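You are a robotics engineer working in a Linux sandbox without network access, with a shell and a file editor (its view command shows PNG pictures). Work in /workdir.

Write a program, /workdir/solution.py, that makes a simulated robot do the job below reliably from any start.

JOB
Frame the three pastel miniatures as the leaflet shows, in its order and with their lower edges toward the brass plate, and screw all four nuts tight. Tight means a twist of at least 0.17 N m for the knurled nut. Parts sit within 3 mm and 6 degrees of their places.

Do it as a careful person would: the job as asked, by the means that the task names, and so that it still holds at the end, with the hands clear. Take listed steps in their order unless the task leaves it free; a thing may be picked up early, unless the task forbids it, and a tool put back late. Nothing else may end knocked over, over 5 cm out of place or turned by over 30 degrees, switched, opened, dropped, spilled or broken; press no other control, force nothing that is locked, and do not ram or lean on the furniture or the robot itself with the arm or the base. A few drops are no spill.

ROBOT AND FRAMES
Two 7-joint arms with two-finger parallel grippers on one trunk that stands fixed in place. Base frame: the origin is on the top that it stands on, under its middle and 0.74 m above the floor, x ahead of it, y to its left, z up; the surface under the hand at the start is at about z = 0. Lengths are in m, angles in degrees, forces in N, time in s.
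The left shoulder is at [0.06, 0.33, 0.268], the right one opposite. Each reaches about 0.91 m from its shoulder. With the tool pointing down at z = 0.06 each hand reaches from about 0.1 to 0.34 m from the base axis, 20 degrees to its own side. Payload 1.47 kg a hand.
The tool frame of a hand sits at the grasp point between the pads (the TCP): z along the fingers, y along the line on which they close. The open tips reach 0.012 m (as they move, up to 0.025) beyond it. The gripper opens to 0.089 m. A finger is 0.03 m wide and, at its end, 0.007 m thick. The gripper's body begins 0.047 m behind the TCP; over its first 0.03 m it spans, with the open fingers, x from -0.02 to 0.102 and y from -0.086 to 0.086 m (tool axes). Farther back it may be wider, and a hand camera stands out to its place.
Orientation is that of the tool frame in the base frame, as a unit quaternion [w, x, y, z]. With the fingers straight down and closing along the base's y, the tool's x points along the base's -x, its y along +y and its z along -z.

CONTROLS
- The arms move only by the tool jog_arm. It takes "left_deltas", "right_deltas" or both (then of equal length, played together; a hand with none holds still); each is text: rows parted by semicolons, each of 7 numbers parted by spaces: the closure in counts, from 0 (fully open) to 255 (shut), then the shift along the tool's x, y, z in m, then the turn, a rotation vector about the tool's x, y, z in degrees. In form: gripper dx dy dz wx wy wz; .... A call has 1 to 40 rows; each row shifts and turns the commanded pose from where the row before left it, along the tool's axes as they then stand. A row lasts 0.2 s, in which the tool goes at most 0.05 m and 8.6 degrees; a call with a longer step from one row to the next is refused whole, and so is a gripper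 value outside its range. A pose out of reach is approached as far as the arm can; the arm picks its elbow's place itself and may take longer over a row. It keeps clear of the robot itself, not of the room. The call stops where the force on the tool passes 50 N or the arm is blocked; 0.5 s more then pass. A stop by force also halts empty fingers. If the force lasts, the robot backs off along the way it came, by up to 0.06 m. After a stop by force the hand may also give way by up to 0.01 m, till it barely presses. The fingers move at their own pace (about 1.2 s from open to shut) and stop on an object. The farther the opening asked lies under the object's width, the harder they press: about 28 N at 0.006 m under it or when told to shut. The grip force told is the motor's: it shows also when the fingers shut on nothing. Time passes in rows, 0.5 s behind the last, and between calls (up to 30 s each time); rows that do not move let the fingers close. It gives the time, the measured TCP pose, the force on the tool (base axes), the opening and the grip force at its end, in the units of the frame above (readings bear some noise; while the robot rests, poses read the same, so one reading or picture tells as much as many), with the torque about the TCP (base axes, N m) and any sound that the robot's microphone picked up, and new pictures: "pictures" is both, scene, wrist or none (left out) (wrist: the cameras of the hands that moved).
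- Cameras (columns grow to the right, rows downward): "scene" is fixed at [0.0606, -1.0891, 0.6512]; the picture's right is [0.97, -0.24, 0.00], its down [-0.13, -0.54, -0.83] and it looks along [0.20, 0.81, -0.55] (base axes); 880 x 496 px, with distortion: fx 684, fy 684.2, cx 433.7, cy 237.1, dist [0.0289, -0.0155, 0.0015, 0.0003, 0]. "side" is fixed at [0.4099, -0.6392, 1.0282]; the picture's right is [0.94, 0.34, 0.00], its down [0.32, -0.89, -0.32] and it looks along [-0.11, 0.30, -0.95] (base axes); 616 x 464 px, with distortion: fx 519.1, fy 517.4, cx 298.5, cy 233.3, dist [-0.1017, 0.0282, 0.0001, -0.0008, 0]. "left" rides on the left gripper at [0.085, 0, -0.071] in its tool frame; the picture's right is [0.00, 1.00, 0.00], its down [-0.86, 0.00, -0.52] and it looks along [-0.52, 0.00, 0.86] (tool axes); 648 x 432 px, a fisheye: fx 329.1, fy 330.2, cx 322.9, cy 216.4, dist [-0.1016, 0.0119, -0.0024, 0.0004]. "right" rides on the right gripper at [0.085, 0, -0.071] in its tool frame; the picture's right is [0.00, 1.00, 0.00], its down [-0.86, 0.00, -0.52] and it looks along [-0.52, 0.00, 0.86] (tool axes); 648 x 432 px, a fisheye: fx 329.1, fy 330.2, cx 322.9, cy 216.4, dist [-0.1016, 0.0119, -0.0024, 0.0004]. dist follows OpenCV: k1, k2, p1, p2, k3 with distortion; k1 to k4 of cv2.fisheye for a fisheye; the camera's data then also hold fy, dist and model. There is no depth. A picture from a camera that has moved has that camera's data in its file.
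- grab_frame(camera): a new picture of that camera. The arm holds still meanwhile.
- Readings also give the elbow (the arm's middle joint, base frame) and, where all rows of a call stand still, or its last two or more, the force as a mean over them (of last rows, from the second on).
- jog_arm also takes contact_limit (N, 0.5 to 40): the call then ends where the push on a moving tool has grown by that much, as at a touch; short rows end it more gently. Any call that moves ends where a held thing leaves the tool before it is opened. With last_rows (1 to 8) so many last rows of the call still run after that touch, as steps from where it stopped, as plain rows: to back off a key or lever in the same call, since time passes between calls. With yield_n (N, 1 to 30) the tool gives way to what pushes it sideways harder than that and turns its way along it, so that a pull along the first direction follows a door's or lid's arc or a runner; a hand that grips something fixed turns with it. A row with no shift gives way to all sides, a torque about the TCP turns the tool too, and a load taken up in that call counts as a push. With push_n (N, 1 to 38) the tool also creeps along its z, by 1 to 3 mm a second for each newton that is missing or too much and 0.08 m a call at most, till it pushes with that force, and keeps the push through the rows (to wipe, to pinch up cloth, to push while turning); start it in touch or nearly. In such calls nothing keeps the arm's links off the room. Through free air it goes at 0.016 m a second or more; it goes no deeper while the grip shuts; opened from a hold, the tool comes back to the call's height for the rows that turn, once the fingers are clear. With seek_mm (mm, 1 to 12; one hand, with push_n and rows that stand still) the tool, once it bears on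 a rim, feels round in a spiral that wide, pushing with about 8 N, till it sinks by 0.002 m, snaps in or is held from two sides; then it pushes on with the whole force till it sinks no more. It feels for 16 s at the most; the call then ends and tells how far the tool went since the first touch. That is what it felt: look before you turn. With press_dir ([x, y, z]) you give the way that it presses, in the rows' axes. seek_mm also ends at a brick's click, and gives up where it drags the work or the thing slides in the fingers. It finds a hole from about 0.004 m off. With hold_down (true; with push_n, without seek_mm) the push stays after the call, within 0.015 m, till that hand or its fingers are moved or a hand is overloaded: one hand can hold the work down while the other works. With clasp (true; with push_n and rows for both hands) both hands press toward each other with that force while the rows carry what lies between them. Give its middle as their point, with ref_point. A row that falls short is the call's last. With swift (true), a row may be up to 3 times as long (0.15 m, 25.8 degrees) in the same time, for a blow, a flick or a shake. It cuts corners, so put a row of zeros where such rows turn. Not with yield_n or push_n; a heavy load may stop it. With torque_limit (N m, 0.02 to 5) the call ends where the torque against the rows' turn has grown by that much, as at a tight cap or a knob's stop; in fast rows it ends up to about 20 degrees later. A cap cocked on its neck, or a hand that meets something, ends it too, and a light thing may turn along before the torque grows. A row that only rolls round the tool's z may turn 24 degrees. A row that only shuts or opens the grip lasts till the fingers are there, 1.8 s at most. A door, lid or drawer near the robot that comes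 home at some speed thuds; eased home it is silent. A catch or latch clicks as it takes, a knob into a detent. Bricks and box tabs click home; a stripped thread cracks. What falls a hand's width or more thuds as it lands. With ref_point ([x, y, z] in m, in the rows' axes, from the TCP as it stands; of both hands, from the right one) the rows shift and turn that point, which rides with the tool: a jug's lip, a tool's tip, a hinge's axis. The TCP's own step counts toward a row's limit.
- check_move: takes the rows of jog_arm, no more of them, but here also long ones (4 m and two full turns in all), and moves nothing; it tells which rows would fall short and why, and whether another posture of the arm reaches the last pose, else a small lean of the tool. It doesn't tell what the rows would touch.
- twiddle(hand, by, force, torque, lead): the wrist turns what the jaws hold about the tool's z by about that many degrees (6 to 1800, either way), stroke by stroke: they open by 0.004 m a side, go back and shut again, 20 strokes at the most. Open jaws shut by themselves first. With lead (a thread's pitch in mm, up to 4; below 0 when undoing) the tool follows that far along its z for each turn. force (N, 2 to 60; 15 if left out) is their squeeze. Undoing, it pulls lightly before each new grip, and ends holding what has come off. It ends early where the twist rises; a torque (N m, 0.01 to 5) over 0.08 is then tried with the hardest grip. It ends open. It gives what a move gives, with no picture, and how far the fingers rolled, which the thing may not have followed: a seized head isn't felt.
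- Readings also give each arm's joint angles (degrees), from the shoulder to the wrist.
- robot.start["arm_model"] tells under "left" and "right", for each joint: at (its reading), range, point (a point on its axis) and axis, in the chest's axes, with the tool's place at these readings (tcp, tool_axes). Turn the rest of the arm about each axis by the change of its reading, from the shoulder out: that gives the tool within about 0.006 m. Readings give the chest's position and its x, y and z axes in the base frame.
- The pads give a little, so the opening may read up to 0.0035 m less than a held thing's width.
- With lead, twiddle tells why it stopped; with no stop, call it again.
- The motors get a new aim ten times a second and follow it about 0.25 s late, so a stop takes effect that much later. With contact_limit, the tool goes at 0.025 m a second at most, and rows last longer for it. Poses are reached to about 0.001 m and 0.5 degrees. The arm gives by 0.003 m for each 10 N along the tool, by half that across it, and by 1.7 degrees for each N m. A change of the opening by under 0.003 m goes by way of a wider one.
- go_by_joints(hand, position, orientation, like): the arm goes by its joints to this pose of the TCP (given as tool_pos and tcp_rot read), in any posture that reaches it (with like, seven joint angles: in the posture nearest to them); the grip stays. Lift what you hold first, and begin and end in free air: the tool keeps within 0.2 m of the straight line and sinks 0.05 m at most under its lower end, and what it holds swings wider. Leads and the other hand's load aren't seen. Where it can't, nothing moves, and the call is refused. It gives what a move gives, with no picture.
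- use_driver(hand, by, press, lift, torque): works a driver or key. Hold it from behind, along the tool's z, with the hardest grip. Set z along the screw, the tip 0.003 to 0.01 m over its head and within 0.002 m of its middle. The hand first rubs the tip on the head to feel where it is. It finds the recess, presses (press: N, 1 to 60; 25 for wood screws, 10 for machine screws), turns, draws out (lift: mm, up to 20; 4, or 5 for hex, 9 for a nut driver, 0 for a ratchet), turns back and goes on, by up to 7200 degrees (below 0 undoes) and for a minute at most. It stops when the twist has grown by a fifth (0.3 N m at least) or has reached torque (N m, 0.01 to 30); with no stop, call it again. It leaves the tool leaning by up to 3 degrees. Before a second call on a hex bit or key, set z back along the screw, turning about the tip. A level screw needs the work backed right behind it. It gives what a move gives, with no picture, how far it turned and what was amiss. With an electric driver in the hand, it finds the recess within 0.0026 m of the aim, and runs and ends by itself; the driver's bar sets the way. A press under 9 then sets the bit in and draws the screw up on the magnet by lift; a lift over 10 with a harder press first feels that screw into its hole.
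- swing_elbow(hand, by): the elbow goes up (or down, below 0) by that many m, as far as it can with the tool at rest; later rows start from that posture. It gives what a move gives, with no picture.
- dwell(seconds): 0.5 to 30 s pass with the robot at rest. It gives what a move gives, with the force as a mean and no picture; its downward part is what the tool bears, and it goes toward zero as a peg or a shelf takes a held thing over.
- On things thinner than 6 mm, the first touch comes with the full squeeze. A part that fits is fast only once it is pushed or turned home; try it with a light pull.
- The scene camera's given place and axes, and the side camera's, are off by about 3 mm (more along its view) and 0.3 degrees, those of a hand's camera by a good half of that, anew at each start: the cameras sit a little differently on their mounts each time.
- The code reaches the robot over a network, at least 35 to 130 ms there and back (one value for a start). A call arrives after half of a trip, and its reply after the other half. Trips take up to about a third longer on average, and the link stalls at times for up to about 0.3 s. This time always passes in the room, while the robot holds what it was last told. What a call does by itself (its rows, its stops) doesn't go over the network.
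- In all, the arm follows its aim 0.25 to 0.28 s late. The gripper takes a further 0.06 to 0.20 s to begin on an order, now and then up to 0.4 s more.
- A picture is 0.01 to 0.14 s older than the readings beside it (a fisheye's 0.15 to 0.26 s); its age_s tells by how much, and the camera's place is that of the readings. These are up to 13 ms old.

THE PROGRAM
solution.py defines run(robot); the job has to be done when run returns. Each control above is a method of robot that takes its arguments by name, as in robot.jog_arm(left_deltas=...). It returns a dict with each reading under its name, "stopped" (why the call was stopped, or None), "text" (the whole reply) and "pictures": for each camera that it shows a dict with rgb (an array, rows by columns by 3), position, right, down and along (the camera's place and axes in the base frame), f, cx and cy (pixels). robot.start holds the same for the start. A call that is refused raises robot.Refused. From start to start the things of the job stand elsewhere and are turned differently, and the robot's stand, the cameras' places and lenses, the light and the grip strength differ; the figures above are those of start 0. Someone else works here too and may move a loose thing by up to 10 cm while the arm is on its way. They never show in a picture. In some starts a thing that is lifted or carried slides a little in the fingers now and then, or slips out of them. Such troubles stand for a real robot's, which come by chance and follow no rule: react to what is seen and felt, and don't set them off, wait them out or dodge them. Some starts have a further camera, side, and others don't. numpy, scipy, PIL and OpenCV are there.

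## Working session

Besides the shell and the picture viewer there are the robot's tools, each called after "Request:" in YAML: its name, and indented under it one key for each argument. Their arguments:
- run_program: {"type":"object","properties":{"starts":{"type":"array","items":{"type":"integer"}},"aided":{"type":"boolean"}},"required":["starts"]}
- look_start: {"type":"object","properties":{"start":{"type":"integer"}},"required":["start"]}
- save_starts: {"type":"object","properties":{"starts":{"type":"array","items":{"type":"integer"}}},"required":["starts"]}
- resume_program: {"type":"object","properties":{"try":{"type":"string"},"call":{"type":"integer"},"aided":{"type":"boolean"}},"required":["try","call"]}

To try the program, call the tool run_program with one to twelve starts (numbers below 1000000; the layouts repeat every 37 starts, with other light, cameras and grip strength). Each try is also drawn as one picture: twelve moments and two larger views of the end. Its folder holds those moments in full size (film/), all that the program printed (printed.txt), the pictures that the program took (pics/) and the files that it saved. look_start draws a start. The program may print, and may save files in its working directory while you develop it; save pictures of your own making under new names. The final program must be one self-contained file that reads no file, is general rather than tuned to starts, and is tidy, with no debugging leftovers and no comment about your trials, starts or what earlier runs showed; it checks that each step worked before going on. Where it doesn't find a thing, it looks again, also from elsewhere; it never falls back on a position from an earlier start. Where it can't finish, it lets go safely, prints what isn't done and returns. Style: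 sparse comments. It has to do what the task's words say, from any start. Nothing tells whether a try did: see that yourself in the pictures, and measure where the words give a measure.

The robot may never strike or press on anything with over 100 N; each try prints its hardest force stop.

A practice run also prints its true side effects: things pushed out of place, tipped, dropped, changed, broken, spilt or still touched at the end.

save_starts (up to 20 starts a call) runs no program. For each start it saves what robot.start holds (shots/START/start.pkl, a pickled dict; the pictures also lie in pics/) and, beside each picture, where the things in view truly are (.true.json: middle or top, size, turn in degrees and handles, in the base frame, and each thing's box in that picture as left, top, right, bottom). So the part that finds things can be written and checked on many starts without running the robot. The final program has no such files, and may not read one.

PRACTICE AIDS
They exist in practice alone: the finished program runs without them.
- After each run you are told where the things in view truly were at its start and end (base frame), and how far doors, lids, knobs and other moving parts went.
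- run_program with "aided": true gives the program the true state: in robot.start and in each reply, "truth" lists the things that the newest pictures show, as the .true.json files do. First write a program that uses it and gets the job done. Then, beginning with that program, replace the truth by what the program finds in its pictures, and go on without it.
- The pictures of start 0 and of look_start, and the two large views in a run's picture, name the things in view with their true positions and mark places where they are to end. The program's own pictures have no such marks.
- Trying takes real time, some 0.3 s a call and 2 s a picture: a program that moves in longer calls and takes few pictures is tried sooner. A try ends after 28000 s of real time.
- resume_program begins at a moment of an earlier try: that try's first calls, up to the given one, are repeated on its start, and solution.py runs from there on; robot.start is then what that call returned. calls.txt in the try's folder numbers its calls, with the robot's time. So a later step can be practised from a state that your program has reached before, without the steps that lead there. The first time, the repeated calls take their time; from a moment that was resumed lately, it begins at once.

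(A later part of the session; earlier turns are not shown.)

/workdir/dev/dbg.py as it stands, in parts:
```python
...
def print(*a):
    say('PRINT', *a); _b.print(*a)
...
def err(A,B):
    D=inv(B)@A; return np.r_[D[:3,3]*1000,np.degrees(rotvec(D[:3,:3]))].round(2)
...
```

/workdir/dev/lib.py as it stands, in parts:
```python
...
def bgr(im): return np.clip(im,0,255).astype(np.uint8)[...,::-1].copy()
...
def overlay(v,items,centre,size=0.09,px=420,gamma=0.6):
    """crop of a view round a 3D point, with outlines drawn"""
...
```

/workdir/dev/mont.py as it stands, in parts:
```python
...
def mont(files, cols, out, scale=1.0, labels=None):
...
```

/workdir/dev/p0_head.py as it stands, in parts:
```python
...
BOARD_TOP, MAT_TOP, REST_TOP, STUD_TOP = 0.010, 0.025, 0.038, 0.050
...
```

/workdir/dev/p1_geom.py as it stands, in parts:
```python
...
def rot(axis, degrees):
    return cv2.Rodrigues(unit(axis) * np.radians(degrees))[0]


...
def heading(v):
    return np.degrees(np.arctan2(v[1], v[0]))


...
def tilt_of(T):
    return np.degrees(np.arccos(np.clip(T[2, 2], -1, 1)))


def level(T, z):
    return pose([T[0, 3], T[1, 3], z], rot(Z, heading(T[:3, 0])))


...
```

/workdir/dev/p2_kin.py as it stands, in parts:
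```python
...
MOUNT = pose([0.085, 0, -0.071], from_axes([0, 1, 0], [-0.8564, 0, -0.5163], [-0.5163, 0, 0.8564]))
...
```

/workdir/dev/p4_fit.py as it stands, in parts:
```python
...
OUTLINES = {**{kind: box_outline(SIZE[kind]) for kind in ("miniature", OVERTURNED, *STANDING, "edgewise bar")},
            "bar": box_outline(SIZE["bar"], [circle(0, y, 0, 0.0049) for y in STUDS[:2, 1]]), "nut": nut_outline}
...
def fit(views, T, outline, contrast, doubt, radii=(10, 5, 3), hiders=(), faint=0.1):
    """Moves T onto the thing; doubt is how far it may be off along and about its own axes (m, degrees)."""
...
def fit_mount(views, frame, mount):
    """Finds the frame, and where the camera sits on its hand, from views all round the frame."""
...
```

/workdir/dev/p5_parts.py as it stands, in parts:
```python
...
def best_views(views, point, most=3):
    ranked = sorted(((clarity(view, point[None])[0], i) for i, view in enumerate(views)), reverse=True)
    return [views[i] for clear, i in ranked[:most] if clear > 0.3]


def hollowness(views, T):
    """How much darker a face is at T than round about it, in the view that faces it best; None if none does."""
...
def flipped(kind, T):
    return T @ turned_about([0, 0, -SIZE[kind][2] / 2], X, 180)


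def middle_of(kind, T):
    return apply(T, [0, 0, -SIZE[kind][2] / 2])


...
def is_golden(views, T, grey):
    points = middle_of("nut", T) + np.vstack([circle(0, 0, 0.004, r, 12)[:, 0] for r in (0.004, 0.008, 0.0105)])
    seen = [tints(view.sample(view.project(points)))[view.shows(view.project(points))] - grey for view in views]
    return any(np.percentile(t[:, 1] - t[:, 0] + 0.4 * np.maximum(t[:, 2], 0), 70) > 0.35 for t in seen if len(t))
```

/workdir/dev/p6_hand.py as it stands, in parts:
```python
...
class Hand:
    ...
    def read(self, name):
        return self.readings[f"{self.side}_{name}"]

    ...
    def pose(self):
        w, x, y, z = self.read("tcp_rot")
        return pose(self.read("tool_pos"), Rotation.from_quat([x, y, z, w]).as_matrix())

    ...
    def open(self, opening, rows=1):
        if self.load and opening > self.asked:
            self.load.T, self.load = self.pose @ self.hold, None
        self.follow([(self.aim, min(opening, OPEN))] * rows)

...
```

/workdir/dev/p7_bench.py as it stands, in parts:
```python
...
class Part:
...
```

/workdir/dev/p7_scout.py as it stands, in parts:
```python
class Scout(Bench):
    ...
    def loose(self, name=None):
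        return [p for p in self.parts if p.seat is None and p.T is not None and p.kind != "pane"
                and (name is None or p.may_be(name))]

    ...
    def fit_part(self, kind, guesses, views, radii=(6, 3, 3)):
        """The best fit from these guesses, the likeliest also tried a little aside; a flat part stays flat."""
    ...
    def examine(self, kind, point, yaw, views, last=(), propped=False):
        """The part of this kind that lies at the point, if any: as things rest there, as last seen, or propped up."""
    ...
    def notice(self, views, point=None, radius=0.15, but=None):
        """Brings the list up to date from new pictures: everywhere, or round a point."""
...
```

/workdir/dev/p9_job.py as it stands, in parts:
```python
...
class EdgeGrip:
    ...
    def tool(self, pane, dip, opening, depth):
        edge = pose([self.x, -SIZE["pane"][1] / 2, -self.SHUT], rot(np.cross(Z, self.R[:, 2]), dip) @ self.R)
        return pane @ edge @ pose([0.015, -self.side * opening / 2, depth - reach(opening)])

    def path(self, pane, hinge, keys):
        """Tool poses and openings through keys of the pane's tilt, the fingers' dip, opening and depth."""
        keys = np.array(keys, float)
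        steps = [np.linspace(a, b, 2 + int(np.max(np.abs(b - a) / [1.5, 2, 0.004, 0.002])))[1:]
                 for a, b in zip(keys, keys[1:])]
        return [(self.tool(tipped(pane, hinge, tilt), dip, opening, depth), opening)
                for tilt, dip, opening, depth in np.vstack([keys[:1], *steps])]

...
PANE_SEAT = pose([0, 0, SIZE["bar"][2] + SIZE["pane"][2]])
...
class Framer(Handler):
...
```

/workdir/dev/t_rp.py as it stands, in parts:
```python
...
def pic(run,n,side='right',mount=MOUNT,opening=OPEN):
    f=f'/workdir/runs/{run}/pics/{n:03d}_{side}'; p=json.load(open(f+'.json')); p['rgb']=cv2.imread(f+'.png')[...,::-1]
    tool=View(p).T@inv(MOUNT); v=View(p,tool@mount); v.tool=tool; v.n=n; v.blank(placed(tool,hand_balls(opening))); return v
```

```bash
cd /workdir && cat dev/p[0-9]_*.py > solution.py && python3 dev/lint.py; awk 'length>120' solution.py | wc -l; python3 -m py_compile solution.py && cp solution.py dev/final_v2.py; grep -nE "open\(|pickle|truth|say\(" solution.py | grep -v "hand.open\|def open\|self.open" ; diff <(cat dev/final_v1.py) solution.py | grep -c '^[<>]'
```

```text
unused local mat_outline {'eye'}
unused local board_outline {'eye'}
unused local leaflet_outline {'eye'}
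unused local pane_outline {'eye'}
unused local far_edge_outline {'eye'}
undefined set()
long [] lines 2437
0
171
```

Request:
run_program:
  starts: [626628,420018,219198,475774,433458,446652]

```text
start 626628: the program ran to its end; ended at 4792 s after 2794 calls; force stops 0; side effects: none; picture: runs/051_start626628/film.png
truly, at the start (base frame, m): sunset miniature middle [0.342, -0.063, 0.016], turned -89.0 degrees; birch miniature middle [0.304, 0.065, 0.016], turned 17.0 degrees; moonlight miniature middle [0.262, 0.425, 0.016], turned 18.0 degrees; spacer bar middle [0.438, 0.06, 0.017], turned -117.0 degrees; spacer bar middle [0.221, -0.026, 0.016], turned 69.0 degrees; acrylic pane middle [0.373, 0.525, 0.04], turned 0.0 degrees; knurled nut middle [0.162, 0.15, 0.008], turned -153.0 degrees; knurled nut middle [0.313, -0.122, 0.018], turned 162.0 degrees; knurled nut middle [0.414, -0.114, 0.018], turned -137.0 degrees; knurled nut middle [0.204, -0.093, 0.008], turned 112.0 degrees; leaflet middle [0.641, 0.187, 0.133], turned -89.0 degrees; frame back middle [0.428, 0.25, 0.03], turned -90.0 degrees; framing work board middle [0.373, 0.25, 0.019], turned -90.0 degrees
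truly, at the end (base frame, m): sunset miniature middle [0.429, 0.323, 0.028], turned -90.0 degrees; birch miniature middle [0.429, 0.252, 0.028], turned -90.0 degrees; moonlight miniature middle [0.429, 0.179, 0.028], turned -90.0 degrees; spacer bar middle [0.425, 0.371, 0.031], turned 90.0 degrees; spacer bar middle [0.424, 0.133, 0.031], turned -90.0 degrees; acrylic pane middle [0.426, 0.251, 0.04], turned 90.0 degrees; knurled nut middle [0.38, 0.371, 0.05], turned 145.0 degrees; knurled nut middle [0.379, 0.133, 0.05], turned 140.0 degrees; knurled nut middle [0.469, 0.133, 0.05], turned -154.0 degrees; knurled nut middle [0.369, 0.01, 0.018], turned -146.0 degrees
Setback: the sunset slipped out of the fingers.
Setback: the sunset slipped out of the fingers.
Setback: the birch is not where it was seen.
Setback: the moonlight does not lie in its seat.
Setback: the nut slipped out of the fingers.
Setback: the nut slipped out of the fingers.
Setback: the nut is not where it was seen.
Setback: the nut is not where it was seen.
Setback: the nut is not where it was seen.
Setback: the nut is not where it was seen.
Setback: the nut is not where it was seen.
Setback: the nut is not where it was seen.
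Setback: the nut is not where it was seen.
Setback: the nut is not where it was seen.
Setback: the nut is not where it was seen.
Setback: the nut is not where it was seen.
Setback: the nut is not where it was seen.
Setback: the nut is not where it was seen.
Setback: the nut is not where it was seen.
Setback: the nut is not where it was seen.
Setback: the nut is not where it was seen.
Setback: the nut is not where it was seen.
Setback: the nut needs another grip.
Setback: the nut needs another grip.
Setback: the nut needs another grip.
Setback: the nut is not where it was seen.
Setback: the nut is not where it was seen.
Stopped: the nut could not be put in. Not done: nut.

start 420018: the program ran to its end; ended at 1250 s after 473 calls; force stops 0; side effects: none; picture: runs/051_start420018/film.png
truly, at the start (base frame, m): sunset miniature middle [0.353, -0.439, 0.006], turned 101.0 degrees; birch miniature middle [0.46, -0.595, 0.006], turned -155.0 degrees; moonlight miniature middle [0.67, -0.409, 0.016], turned 28.0 degrees; spacer bar middle [0.62, -0.604, 0.015], turned 133.0 degrees; spacer bar middle [0.775, -0.489, 0.017], turned 77.0 degrees; acrylic pane middle [0.317, -0.072, 0.04], turned 45.0 degrees; knurled nut middle [0.781, -0.349, 0.018], turned 72.0 degrees; knurled nut middle [0.541, -0.343, 0.018], turned 59.0 degrees; knurled nut middle [0.359, -0.312, 0.018], turned 44.0 degrees; knurled nut middle [0.733, -0.546, 0.018], turned 20.0 degrees; leaflet middle [0.698, -0.079, 0.133], turned -45.0 degrees; frame back middle [0.55, -0.228, 0.03], turned -45.0 degrees; framing work board middle [0.511, -0.267, 0.019], turned -45.0 degrees
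truly, at the end (base frame, m): sunset miniature middle [0.499, -0.175, 0.028], turned -45.0 degrees; birch miniature middle [0.55, -0.226, 0.028], turned -45.0 degrees; moonlight miniature middle [0.6, -0.278, 0.028], turned -45.0 degrees; spacer bar middle [0.63, -0.314, 0.031], turned 135.0 degrees; spacer bar middle [0.464, -0.145, 0.031], turned -46.0 degrees; acrylic pane middle [0.547, -0.229, 0.04], turned -45.0 degrees; knurled nut middle [0.662, -0.283, 0.05], turned 100.0 degrees; knurled nut middle [0.431, -0.176, 0.05], turned 41.0 degrees; knurled nut middle [0.598, -0.346, 0.05], turned 23.0 degrees; knurled nut middle [0.496, -0.113, 0.05], turned -1.0 degrees

start 219198: the program ran to its end; ended at 1366 s after 520 calls; force stops 0; side effects: none; picture: runs/051_start219198/film.png
truly, at the start (base frame, m): sunset miniature middle [0.381, -0.456, 0.016], turned -80.0 degrees; birch miniature middle [0.211, -0.04, 0.014], turned 54.0 degrees; moonlight miniature middle [0.224, -0.181, 0.016], turned -35.0 degrees; spacer bar middle [0.388, -0.562, 0.017], turned -162.0 degrees; spacer bar middle [0.476, -0.498, 0.017], turned 175.0 degrees; acrylic pane middle [0.373, 0.075, 0.04], turned 0.0 degrees; knurled nut middle [0.214, -0.353, 0.013], turned -98.0 degrees; knurled nut middle [0.323, -0.382, 0.018], turned -118.0 degrees; knurled nut middle [0.303, -0.527, 0.018], turned -57.0 degrees; knurled nut middle [0.204, -0.56, 0.008], turned 169.0 degrees; leaflet middle [0.641, -0.195, 0.133], turned -89.0 degrees; frame back middle [0.428, -0.2, 0.03], turned -90.0 degrees; framing work board middle [0.373, -0.2, 0.019], turned -90.0 degrees
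truly, at the end (base frame, m): sunset miniature middle [0.429, -0.129, 0.028], turned -90.0 degrees; birch miniature middle [0.428, -0.201, 0.028], turned -90.0 degrees; moonlight miniature middle [0.427, -0.273, 0.028], turned -91.0 degrees; spacer bar middle [0.423, -0.319, 0.031], turned 89.0 degrees; spacer bar middle [0.425, -0.082, 0.031], turned 90.0 degrees; acrylic pane middle [0.425, -0.2, 0.04], turned -91.0 degrees; knurled nut middle [0.47, -0.082, 0.05], turned 13.0 degrees; knurled nut middle [0.38, -0.081, 0.05], turned -138.0 degrees; knurled nut middle [0.468, -0.32, 0.05], turned -76.0 degrees; knurled nut middle [0.378, -0.319, 0.05], turned 148.0 degrees
Setback: the sunset is not where it was seen.

start 475774: the program ran to its end; ended at 1509 s after 699 calls; force stops 0; side effects: none; picture: runs/051_start475774/film.png
truly, at the start (base frame, m): sunset miniature middle [0.511, -0.387, 0.016], turned -45.0 degrees; birch miniature middle [0.322, -0.226, 0.016], turned -40.0 degrees; moonlight miniature middle [0.548, -0.521, 0.015], turned 9.0 degrees; spacer bar middle [0.786, -0.339, 0.017], turned 129.0 degrees; spacer bar middle [0.77, -0.466, 0.017], turned 126.0 degrees; acrylic pane middle [0.317, -0.072, 0.04], turned 45.0 degrees; knurled nut middle [0.365, -0.272, 0.018], turned 42.0 degrees; knurled nut middle [0.763, -0.548, 0.018], turned 32.0 degrees; knurled nut middle [0.65, -0.351, 0.018], turned 55.0 degrees; knurled nut middle [0.433, -0.434, 0.008], turned 166.0 degrees; leaflet middle [0.683, -0.066, 0.133], turned -45.0 degrees; frame back middle [0.55, -0.228, 0.03], turned -45.0 degrees; framing work board middle [0.511, -0.267, 0.019], turned -45.0 degrees
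truly, at the end (base frame, m): sunset miniature middle [0.498, -0.176, 0.028], turned -46.0 degrees; birch miniature middle [0.548, -0.227, 0.028], turned -46.0 degrees; moonlight miniature middle [0.598, -0.279, 0.028], turned -46.0 degrees; spacer bar middle [0.462, -0.145, 0.031], turned 134.0 degrees; spacer bar middle [0.628, -0.315, 0.031], turned -46.0 degrees; acrylic pane middle [0.545, -0.229, 0.04], turned -46.0 degrees; knurled nut middle [0.66, -0.284, 0.05], turned 16.0 degrees; knurled nut middle [0.495, -0.113, 0.05], turned 98.0 degrees; knurled nut middle [0.43, -0.176, 0.05], turned 33.0 degrees; knurled nut middle [0.596, -0.347, 0.05], turned 143.0 degrees
Setback: the sunset slipped out of the fingers.
Setback: the moonlight slipped out of the fingers.
Setback: the nut slipped out of the fingers.
Setback: the nut slipped out of the fingers.

start 433458: the program ran to its end; ended at 1318 s after 441 calls; force stops 0; side effects: none; picture: runs/051_start433458/film.png
truly, at the start (base frame, m): sunset miniature middle [0.216, 0.034, 0.014], turned -102.0 degrees; birch miniature middle [0.341, 0.519, 0.016], turned -175.0 degrees; moonlight miniature middle [0.126, -0.072, 0.006], turned 61.0 degrees; spacer bar middle [0.434, -0.196, 0.017], turned 54.0 degrees; spacer bar middle [0.34, -0.202, 0.017], turned 6.0 degrees; acrylic pane middle [0.373, 0.425, 0.04], turned 0.0 degrees; knurled nut middle [0.177, 0.171, 0.008], turned -69.0 degrees; knurled nut middle [0.257, -0.132, 0.018], turned 16.0 degrees; knurled nut middle [0.311, 0.225, 0.018], turned -121.0 degrees; knurled nut middle [0.224, -0.221, 0.018], turned -117.0 degrees; frame back middle [0.428, 0.15, 0.03], turned -90.0 degrees; framing work board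 middle [0.373, 0.15, 0.019], turned -90.0 degrees; leaflet middle [0.652, 0.131, 0.133], turned -90.0 degrees
truly, at the end (base frame, m): sunset miniature middle [0.428, 0.225, 0.028], turned -92.0 degrees; birch miniature middle [0.425, 0.154, 0.028], turned -92.0 degrees; moonlight miniature middle [0.422, 0.081, 0.028], turned -92.0 degrees; spacer bar middle [0.417, 0.035, 0.031], turned -92.0 degrees; spacer bar middle [0.426, 0.272, 0.031], turned -92.0 degrees; acrylic pane middle [0.423, 0.153, 0.04], turned 88.0 degrees; knurled nut middle [0.372, 0.037, 0.05], turned -92.0 degrees; knurled nut middle [0.462, 0.033, 0.05], turned -3.0 degrees; knurled nut middle [0.382, 0.274, 0.05], turned -139.0 degrees; knurled nut middle [0.472, 0.271, 0.05], turned -146.0 degrees

start 446652: the program ran to its end; ended at 1416 s after 562 calls; force stops 0; side effects: none; picture: runs/051_start446652/film.png
truly, at the start (base frame, m): sunset miniature middle [0.194, -0.428, 0.011], turned -158.0 degrees; birch miniature middle [0.267, -0.069, 0.016], turned 178.0 degrees; moonlight miniature middle [0.392, -0.56, 0.016], turned -170.0 degrees; spacer bar middle [0.337, -0.469, 0.017], turned -69.0 degrees; spacer bar middle [0.231, -0.584, 0.017], turned -105.0 degrees; acrylic pane middle [0.373, 0.025, 0.04], turned 0.0 degrees; knurled nut middle [0.166, -0.518, 0.008], turned 140.0 degrees; knurled nut middle [0.285, -0.268, 0.018], turned -148.0 degrees; knurled nut middle [0.455, -0.51, 0.018], turned -17.0 degrees; knurled nut middle [0.324, -0.585, 0.018], turned 179.0 degrees; leaflet middle [0.638, -0.25, 0.133], turned -90.0 degrees; frame back middle [0.428, -0.25, 0.03], turned -90.0 degrees; framing work board middle [0.373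, -0.25, 0.019], turned -90.0 degrees
truly, at the end (base frame, m): sunset miniature middle [0.429, -0.177, 0.028], turned -91.0 degrees; birch miniature middle [0.427, -0.249, 0.028], turned -92.0 degrees; moonlight miniature middle [0.425, -0.321, 0.028], turned -91.0 degrees; spacer bar middle [0.426, -0.13, 0.031], turned -91.0 degrees; spacer bar middle [0.42, -0.368, 0.031], turned 88.0 degrees; acrylic pane middle [0.424, -0.248, 0.04], turned -91.0 degrees; knurled nut middle [0.471, -0.131, 0.05], turned 114.0 degrees; knurled nut middle [0.381, -0.129, 0.05], turned -171.0 degrees; knurled nut middle [0.465, -0.369, 0.05], turned -40.0 degrees; knurled nut middle [0.375, -0.367, 0.05], turned 64.0 degrees
Setback: the moonlight does not lie in its seat.
Setback: the bar is not where it was seen.
```

```bash
cd /workdir; cat dev/t_rp.py; d=runs/051_start626628; ls $d; ls $d/pics | wc -l; head -5 $d/calls.txt | cut -c1-200; grep -n twiddle $d/calls.txt | cut -c1-60; ls $d/pics | tail -3; for x in runs/051_*; do stat -c '%n %y' $x/film.png; done
```

```text
exec(open('/workdir/dev/lib.py').read())
def pic(run,n,side='right',mount=MOUNT,opening=OPEN):
    f=f'/workdir/runs/{run}/pics/{n:03d}_{side}'; p=json.load(open(f+'.json')); p['rgb']=cv2.imread(f+'.png')[...,::-1]
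    tool=View(p).T@inv(MOUNT); v=View(p,tool@mount); v.tool=tool; v.n=n; v.blank(placed(tool,hand_balls(opening))); return v
calls.txt
film
film.png
pics
printed.txt
solution.py
1410
1 3.7 s go_by_joints
2 6.2 s go_by_joints
3 12.4 s go_by_joints
4 13.5 s dwell
5 13.6 s grab_frame
485:485 747.1 s twiddle
486:486 809.1 s twiddle
487:487 844.8 s twiddle
526:526 953.7 s twiddle
527:527 1015.2 s twiddle
528:528 1051.8 s twiddle
567:567 1161.0 s twiddle
568:568 1223.0 s twiddle
569:569 1268.5 s twiddle
992_left.png
997_left.json
997_left.png
runs/051_start219198/film.png 1970-01-01 00:00:00.000000000 +0000
runs/051_start420018/film.png 1970-01-01 00:00:00.000000000 +0000
runs/051_start433458/film.png 1970-01-01 00:00:00.000000000 +0000
runs/051_start446652/film.png 1970-01-01 00:00:00.000000000 +0000
runs/051_start475774/film.png 1970-01-01 00:00:00.000000000 +0000
runs/051_start626628/film.png 1970-01-01 00:00:00.000000000 +0000
```

View /workdir/runs/051_start626628/film.png

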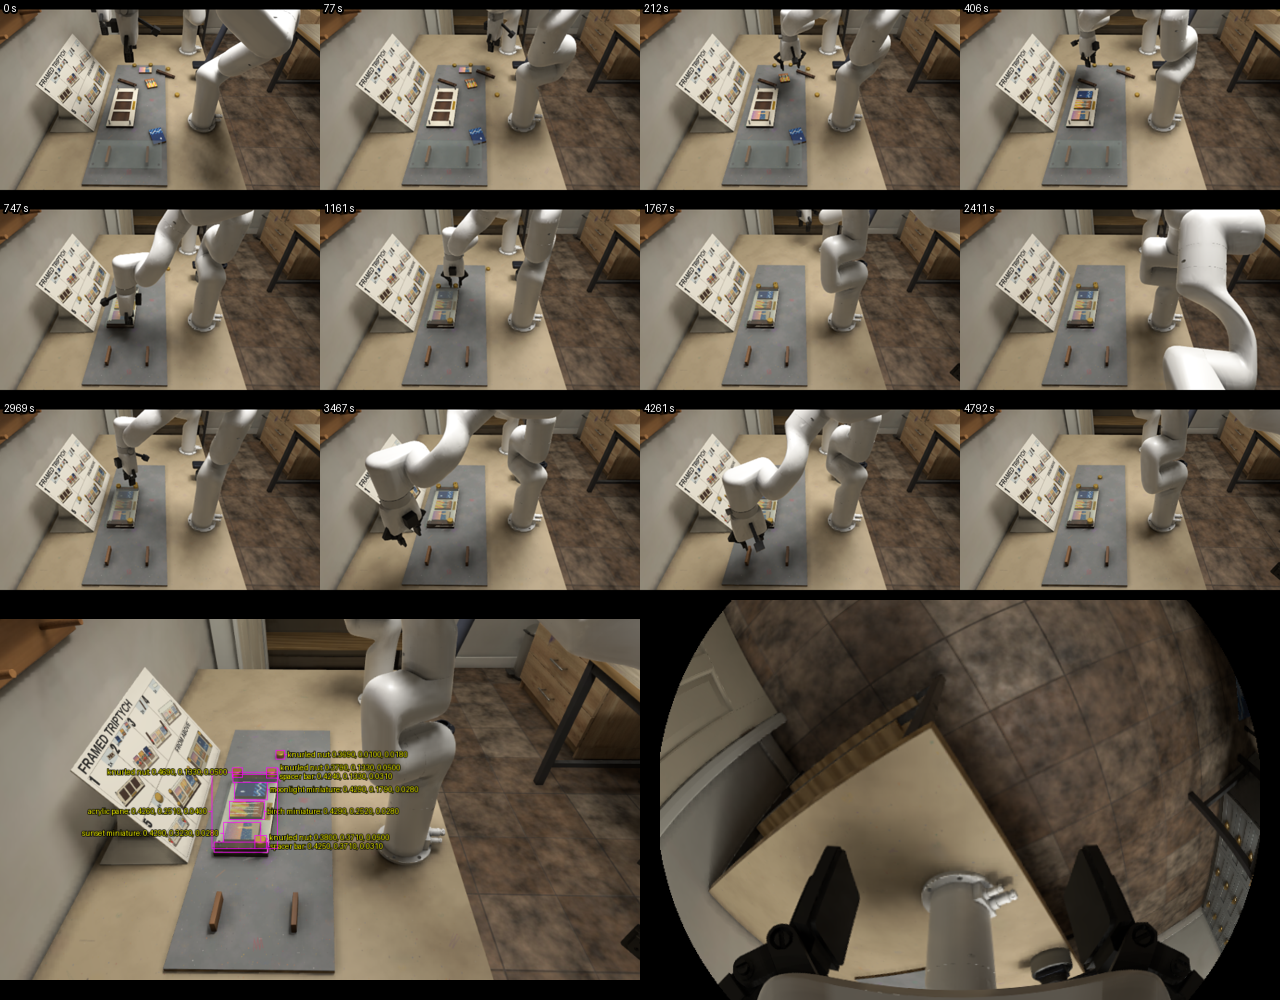

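```bash
cd /workdir && cat > dev/t_51.py <<'EOF'
exec(open('/workdir/dev/t_rp.py').read())
run='051_start626628'
C=[l.split() for l in open(f'/workdir/runs/{run}/calls.txt')]
kind={int(c[0]):c[3] for c in C}; tm={int(c[0]):float(c[1]) for c in C}
P=sorted((int(os.path.basename(f).split('_')[0]),os.path.basename(f).split('_')[1][:-4]) for f in glob.glob(f'/workdir/runs/{run}/pics/*.png'))
sel=[(n,s) for n,s in P if n>575 and (kind[n-1]=='jog_arm' or (kind[n-1]=='dwell' and kind[n-2]=='jog_arm'))]
ims=[];lab=[]
for n,s in sel:
    v=pic(run,n,s); print(n,s[0],int(tm[n]),v.tool[:3,3],end=' | ')
    ims.append(bgr(v.rgb)); lab.append(n)
k=max(1,int(np.ceil(len(ims)/30)))
mont(ims[::k],5,'/workdir/v/a.png',0.55,lab[::k])
EOF
python3 dev/t_51.py
```

```text
Traceback (most recent call last):
  File "/workdir/dev/t_51.py", line 6, in <module>
    sel=[(n,s) for n,s in P if n>575 and (kind[n-1]=='jog_arm' or (kind[n-1]=='dwell' and kind[n-2]=='jog_arm'))]
                                          ~~~~^^^^^
KeyError: 2784
```

View /workdir/v/a.png

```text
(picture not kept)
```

```bash
cd /workdir && cat > dev/t_51.py <<'EOF'
exec(open('/workdir/dev/t_rp.py').read())
run='051_start626628'
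C=[l.split() for l in open(f'/workdir/runs/{run}/calls.txt')]
G=[i for i,c in enumerate(C) if c[3]=='grab_frame']
P=sorted((int(os.path.basename(f).split('_')[0]),os.path.basename(f).split('_')[1][:-4]) for f in glob.glob(f'/workdir/runs/{run}/pics/*.png'))
P=[p for p in P if p[0]>0]; print(len(G),len(P))
sel=[(n,s,C[g][1]) for (n,s),g in zip(P,G) if n>575 and 'jog_arm' in (C[g-1][3],C[g-2][3])]
ims=[];lab=[]
for n,s,t in sel:
    p=json.load(open(f'/workdir/runs/{run}/pics/{n:03d}_{s}.json')); print(n,s[0],t.split('.')[0],np.array(p['position']),end=' | ')
    ims.append(cv2.imread(f'/workdir/runs/{run}/pics/{n:03d}_{s}.png')); lab.append(n)
k=max(1,int(np.ceil(len(ims)/30)))
mont(ims[::k],5,'/workdir/v/a.png',0.55,lab[::k])
EOF
python3 dev/t_51.py
```

```text
701 701
603 l 1071 [ 0.264 -0.208  0.2  ] | 607 l 1075 [ 0.314 -0.209  0.138] | 614 l 1088 [0.381 0.046 0.179] | 617 l 1090 [0.381 0.046 0.162] | 647 l 1289 [ 0.29  -0.147  0.19 ] | 651 l 1293 [ 0.289 -0.093  0.127] | 687 l 1340 [0.443 0.042 0.225] | 719 l 1384 [0.44  0.037 0.228] | 751 l 1432 [0.44  0.037 0.228] | 1000 l 1838 [0.443 0.042 0.225] | 1004 l 1842 [0.399 0.045 0.173] | 1196 l 2140 [0.441 0.04  0.227] | 1200 l 2144 [0.399 0.048 0.169] | 1393 l 2453 [0.442 0.041 0.227] | 1415 l 2487 [0.418 0.112 0.2  ] | 1662 l 2873 [0.451 0.041 0.224] | 1740 l 2991 [0.439 0.039 0.227] | 1929 l 3302 [0.442 0.043 0.226] | 1951 l 3332 [0.417 0.113 0.2  ] | 2137 l 3627 [0.441 0.04  0.227] | 2141 l 3631 [0.392 0.052 0.173] | 2332 l 3948 [0.445 0.034 0.224] | 2336 l 3952 [0.4   0.039 0.168] | 2343 l 3966 [0.503 0.01  0.096] | 2378 l 4007 [ 0.526 -0.041  0.113] | 2410 l 4046 [ 0.528 -0.042  0.11 ] | 2441 l 4089 [ 0.531 -0.029  0.111] | 2628 l 4379 [ 0.358 -0.044  0.231] | 2632 l 4383 [0.369 0.01  0.173] | 2821 l 4688 [ 0.335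 -0.042  0.229] | 2825 l 4692 [0.331 0.009 0.168] | 2832 l 4709 [0.242 0.009 0.092] | 
```

View /workdir/v/a.png

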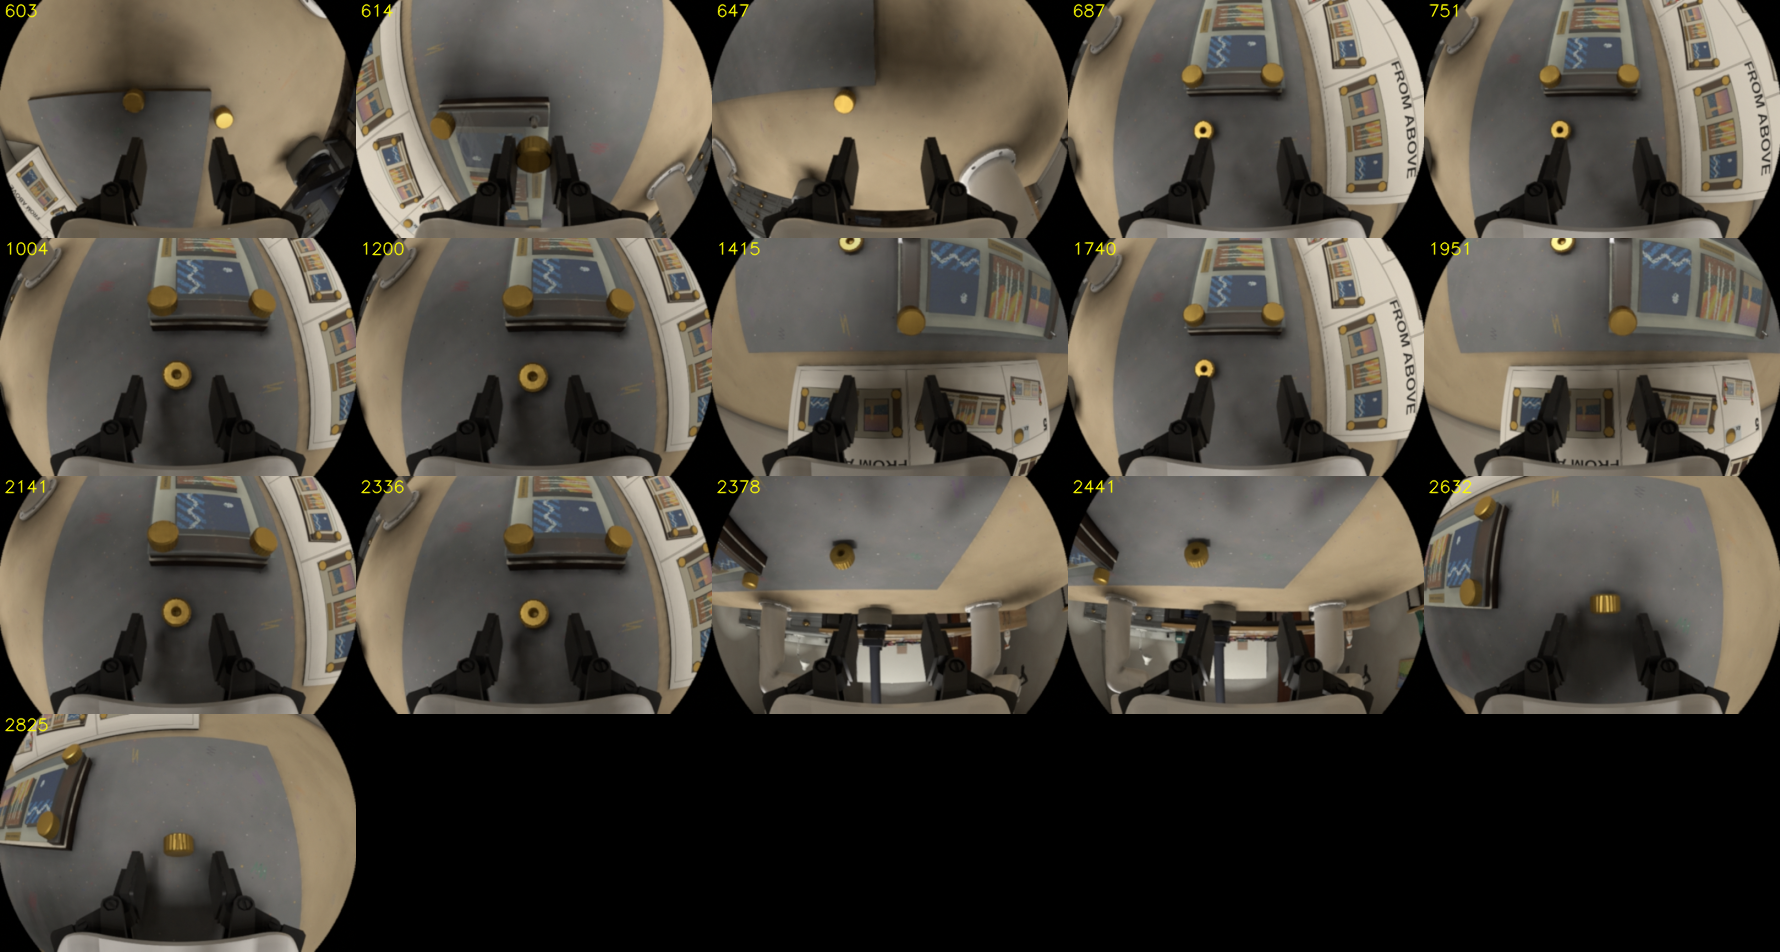

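```bash
cd /workdir && grep -n "NUT_RIMS" -A12 dev/p4_fit.py | head -50; cat > dev/t_52.py <<'EOF'
exec(open('/workdir/dev/t_rp.py').read())
run='051_start626628'
P=sorted((int(os.path.basename(f).split('_')[0]),os.path.basename(f).split('_')[1][:-4]) for f in glob.glob(f'/workdir/runs/{run}/pics/*.png'))
L=[n for n,s in P if s=='left' and n>0]
F0=pose([0.428,0.25,MAT_TOP],rot(Z,-90))
if os.path.exists('/tmp/m52.pkl'): mount,grey=pickle.load(open('/tmp/m52.pkl','rb'))
else:
    frame,mount,s=fit_mount([pic(run,n,'left') for n in L[:5]],F0,MOUNT); print(err(frame,F0),s); grey=None
b=Framer.__new__(Framer); b.frame=pose([0.4248,0.2518,MAT_TOP],rot(Z,-90.2)); b.board=level(F0,0); b.leaflet=None; b.grey=grey; b.pane=Part('pane','pane'); b.pane.T=b.stand; b.parts=[b.pane]; b.visits=[]
if grey is None: b.notice([pic(run,n,'left',mount) for n in L[:8]]); pickle.dump((mount,b.grey),open('/tmp/m52.pkl','wb'))
b.pane.T=b.frame@PANE_SEAT; b.pane.seat=PANE_SEAT
def V(n): return pic(run,n,'left',mount,0.047)
def d(T): return '%s t%.0f'%((1000*middle_of('nut',T)).round(1),tilt_of(T))
if len(sys.argv)<2:
  for last in (687,719,1000,1196):
    i=L.index(last); b.parts=[b.pane]; early=[V(n) for n in L[i-4:i-1]]; fresh=[V(n) for n in L[i-1:i+1]]
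    b.notice(early,np.array([0.39,0.03,0.02]),0.2); print(last,L[i-4:i+2],[(p.name,d(p.T),round(p.support,2)) for p in b.loose()])
    if not b.loose(): continue
    p=b.loose()[0]
    for fr,ea in ((fresh,early),([V(L[i+1])],fresh+early))[:1+(last>900)]:
        T,s=b.fit_part('nut',[p.T],fr,(10,5,3)); print('   first',d(T),round(s,2),[round(b.fit_part('nut',[p.T],[v],(3,))[1],2) for v in fr+ea])
        for vs in (fr+ea,fr):
            bv=best_views(vs,middle_of('nut',T),6); e=b.examine('nut',middle_of('nut',T),heading(T[:3,0]),bv,[T]); print('     ',e and (d(e.T),round(e.support,2)),hollowness(bv,T),hollowness(bv,flipped('nut',T)),is_golden(bv,T,b.grey))
EOF
python3 dev/t_52.py
```

```text
61:NUT_RIMS = [circle(0, 0, z, radius, 48) for radius, z in ((0.011, 0), (0.0125, -0.002), (0.0125, -0.014),
62-                                                          (0.0095, -0.016))]
63-
64-
65-def nut_outline(eye):
66:    r, out = SIZE["nut"][0] / 2, NUT_RIMS[0][:, 2]
67-    faces, rows = [Z, 4 * out + 3 * Z, out, 2 * out - 3 * Z, -Z], []
68:    for i, rim in enumerate(NUT_RIMS):
69-        before, after = (((eye - rim[:, 0]) * face).sum(1) > 0 for face in faces[i:i + 2])
70-        edges = np.stack([rim[:, 0], rim[:, 1], unit(faces[i]) + unit(faces[i + 1])], 1)
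71-        rows.append(edges[(before != after) | (before & (i == 0))])
72-    if np.hypot(*eye[:2]) > 3 * r:
73-        for side in (1, -1):
74-            n = rot(Z, heading(eye) + side * np.degrees(np.arccos(r / np.hypot(*eye[:2])))) @ X
75-            rows.append([[r * n + z * Z, Z, n] for z in np.linspace(-0.003, -0.013, 6)])
76-    return np.vstack(rows)
77-
78-
79-OUTLINES = {**{kind: box_outline(SIZE[kind]) for kind in ("miniature", OVERTURNED, *STANDING, "edgewise bar")},
80-            "bar": box_outline(SIZE["bar"], [circle(0, y, 0, 0.0049) for y in STUDS[:2, 1]]), "nut": nut_outline}
[ 1.286 -0.151 -0.    -0.    -0.    -0.05 ] 0.87824154
687 [673, 676, 679, 684, 687, 692] [('nut', '[390.1  73.9  18. ] t180', np.float64(0.68))]
   first [389.4  72.   17.3] t178 0.4 [np.float64(0.33), np.float64(0.51), np.float64(0.73), np.float64(0.93), np.float64(0.72)]
      ('[390.3  73.6  16.1] t177', np.float64(0.62)) None 0.7359221 True
      None None 0.7359221 True
719 [705, 708, 711, 716, 719, 724] [('nut', '[389.6  73.7  18. ] t180', np.float64(0.69))]
   first [389.2  72.3  17.3] t176 0.49 [np.float64(0.33), np.float64(0.41), np.float64(0.62), np.float64(0.72), np.float64(0.47)]
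      ('[389.8  73.4  18. ] t180', np.float64(0.63)) None 0.7588465 True
      ('[389.3  72.6  16.7] t174', np.float64(0.55)) None 0.7588465 True
1000 [986, 989, 992, 997, 1000, 1004] [('nut', '[389.9  73.9  18. ] t180', np.float64(0.68)), ('nut', '[491.7 132.9  20.7] t90', np.float64(0.71))]
   first [389.8  72.6  17.2] t176 0.54 [np.float64(0.29), np.float64(0.49), np.float64(0.8), np.float64(0.97), np.float64(0.78)]
      ('[390.1  73.6  16.3] t176', np.float64(0.66)) None 0.78406715 True
      ('[389.8  73.1  18. ] t180', np.float64(0.6)) None 0.78406715 True
   first [390.6  72.9  16.8] t176 0.42 [np.float64(0.5), np.float64(0.29), np.float64(0.49), np.float64(0.8), np.float64(0.97), np.float64(0.78)]
      ('[390.2  73.5  16.3] t174', np.float64(0.62)) None 0.7826047 True
      None None 0.6953988 True
1196 [1182, 1185, 1188, 1193, 1196, 1200] [('nut', '[389.8  74.   18. ] t180', np.float64(0.73)), ('nut', '[491.7 132.9  20.7] t90', np.float64(0.71))]
   first [389.7  72.4  16.9] t175 0.57 [np.float64(0.35), np.float64(0.44), np.float64(0.77), np.float64(0.88), np.float64(0.6)]
      ('[389.9  73.8  18. ] t180', np.float64(0.63)) None 0.6251836 True
      ('[389.6  72.6  16.3] t172', np.float64(0.59)) None 0.6251836 True
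   first [390.7  72.9  16.9] t176 0.48 [np.float64(0.48), np.float64(0.35), np.float64(0.44), np.float64(0.77), np.float64(0.88), np.float64(0.6)]
      ('[390.2  73.7  16.6] t174', np.float64(0.61)) None 0.6282439 True
      ('[390.3  73.5  18. ] t180', np.float64(0.56)) None 0.9323113 True
```

```bash
cd /workdir && cat > dev/t_53.py <<'EOF'
import sys; sys.argv.append('x')
exec(open('/workdir/dev/t_52.py').read())
ims=[]; T0=flipped('nut',pose([0.39,0.0738,0.026]))
for n in (986,989,992,997,1000,1004):
    v=V(n); T,s=fit([v],T0,OUTLINES['nut'],other_colour,[0.004,0.004,0,0,0,4],(6,3,3)); print(n,d(T),s,d(b.fit_part('nut',[T0],[v],(10,5,3))[0]))
    ims.append(overlay(v,[(T,OUTLINES['nut'],(0,255,0))],middle_of('nut',T),0.045,400))
mont(ims,3,'/workdir/v/a.png',1)
EOF
python3 dev/t_53.py; sed -n '/^def find_edges/,/^def fit_frame/p' dev/p4_fit.py; grep -n "def other_colour" -A8 dev/p4_fit.py
```

```text
986 [390.3  74.1  18. ] t180 0.7666666666666667 [390.   74.   17.4] t179
989 [389.6  74.2  18. ] t180 0.9333333333333333 [390.  74.  17.] t179
992 [390.3  73.   18. ] t180 0.7166666666666667 [390.3  73.3  16.9] t179
997 [390.5  72.2  18. ] t180 0.3958333333333333 [390.2  72.6  17.3] t176
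1000 [389.4  72.   18. ] t180 0.41025641025641024 [390.1  72.6  17.7] t178
1004 [390.1  73.1  18. ] t180 0.4375 [390.6  72.8  16.9] t176
def find_edges(view, T, outline, contrast, radius, hiders):
    """For each visible outline point: its place, the pixel shift per m of its motion, the contrast across it."""
    edges = outline(apply(inv(T), view.eye))
    points, along, out = apply(T, edges[:, 0]), edges[:, 1] @ T[:3, :3].T, edges[:, 2] @ T[:3, :3].T
    pixels = view.project(points)
    slope = np.stack([view.project(points + 1e-4 * axis) - pixels for axis in np.eye(3)], -1) / 1e-4
    tangent = unit(np.einsum("nij,nj->ni", slope, along))
    normal = tangent[:, ::-1] * [-1, 1]
    normal *= np.where(np.einsum("ni,nij,nj->n", normal, slope, out) < 0, -1, 1)[:, None]
    seen = view.shows(pixels + 2 * normal) & view.shows(pixels - 2 * normal)
    if hiders:
        seen &= ~behind(view.eye, points, hiders)
    if not seen.any():
        return None
    points, pixels, tangent, normal = points[seen], pixels[seen], tangent[seen], normal[seen]
    offsets = np.arange(-radius - 1, radius + 1.1, 0.5)
    line = pixels[:, None] + offsets[:, None] * normal[:, None]
    profile = sum(view.sample(line + k * tangent[:, None]) for k in (-2, -1, 0, 1, 2)) / 5
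    strength = contrast(profile[:, :-4], profile[:, 4:]) * view.shows(line)[:, 2:-2]
    shade = cv2.blur(profile.mean(2), (13, 1), borderType=cv2.BORDER_REPLICATE)[:, 2:-2] + 12
    return points, np.einsum("ni,nij->nj", normal, slope[seen]), offsets[2:-2], strength, shade


def pick_edges(offsets, strength, shade, expected, spread, faint):
    """Offset of the most telling edge near where it is expected, and how far it can be trusted."""
    peak = np.zeros(strength.shape, bool)
    peak[:, 1:-1] = (strength[:, 1:-1] >= strength[:, :-2]) & (strength[:, 1:-1] > strength[:, 2:])
    clear = peak * np.minimum(strength / shade / faint, 2.5) ** 2
    at = (clear / (1 + ((offsets - expected[:, None]) / spread) ** 2)).argmax(1)
    rows = np.arange(len(at))
    near = np.abs(offsets - offsets[at, None]) < 1.6
    mass = np.maximum(strength - 0.6 * strength[rows, at, None], 0) * near + 1e-9
    return (mass * offsets).sum(1) / mass.sum(1), np.clip(clear[rows, at] - 0.25, 0, 1)


def motion_rows(points, slope, T):
    return np.c_[slope @ T[:3, :3], np.cross(points - T[:3, 3], slope) @ T[:3, :3]]


def settle_edges(J, found, doubt, prior, radius, faint):
    """Least-squares step that lays the outline on the edges found; also the share of it that then lies on one."""
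    offsets, strength, shade = found
    step = np.zeros(J.shape[1])
    for spread in np.geomspace(radius, max(0.6, radius / 5), 5):
        offset, trust = pick_edges(offsets, strength, shade, J @ step, spread, faint)
        weight = trust / (1 + ((offset - J @ step) / spread) ** 2) ** 2 / (1 + spread) ** 2
        step = np.linalg.solve(J.T @ (weight[:, None] * J) + np.diag(doubt ** -2.0),
                               J.T @ (weight * offset) + prior / doubt ** 2)
    return step, trust * (np.abs(offset - J @ step) < 1.0)


def fit(views, T, outline, contrast, doubt, radii=(10, 5, 3), hiders=(), faint=0.1):
    """Moves T onto the thing; doubt is how far it may be off along and about its own axes (m, degrees)."""
    doubt = np.maximum(np.r_[doubt[:3], np.radians(doubt[3:])], 1e-7)
    start, hits = T, np.zeros(1)
    for radius in radii:
        found = [f for f in (find_edges(view, T, outline, contrast, radius, hiders) for view in views) if f]
        if sum(len(f[0]) for f in found) < 12:
            return T, 0.0
        points, slope, strength, shade = (np.concatenate([f[i] for f in found]) for i in (0, 1, 3, 4))
        back = inv(T) @ start
        step, hits = settle_edges(motion_rows(points, slope, T), (found[0][2], strength, shade), doubt,
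                                  np.r_[back[:3, 3], rotvec(back[:3, :3])], radius, faint)
        T = T @ twist(step)
    return T, hits.mean()


def fit_frame(views, T, hiders=(), radii=(10, 5, 3)):
104:def other_colour(inside, outside):
105-    return np.linalg.norm(inside - outside, axis=-1) / np.sqrt(3)
106-
107-
108-def whiter_inside(inside, outside):
109-    return np.maximum(inside[..., 2] - outside[..., 2], 0)
110-
111-
112-def brighter_inside(inside, outside):
```

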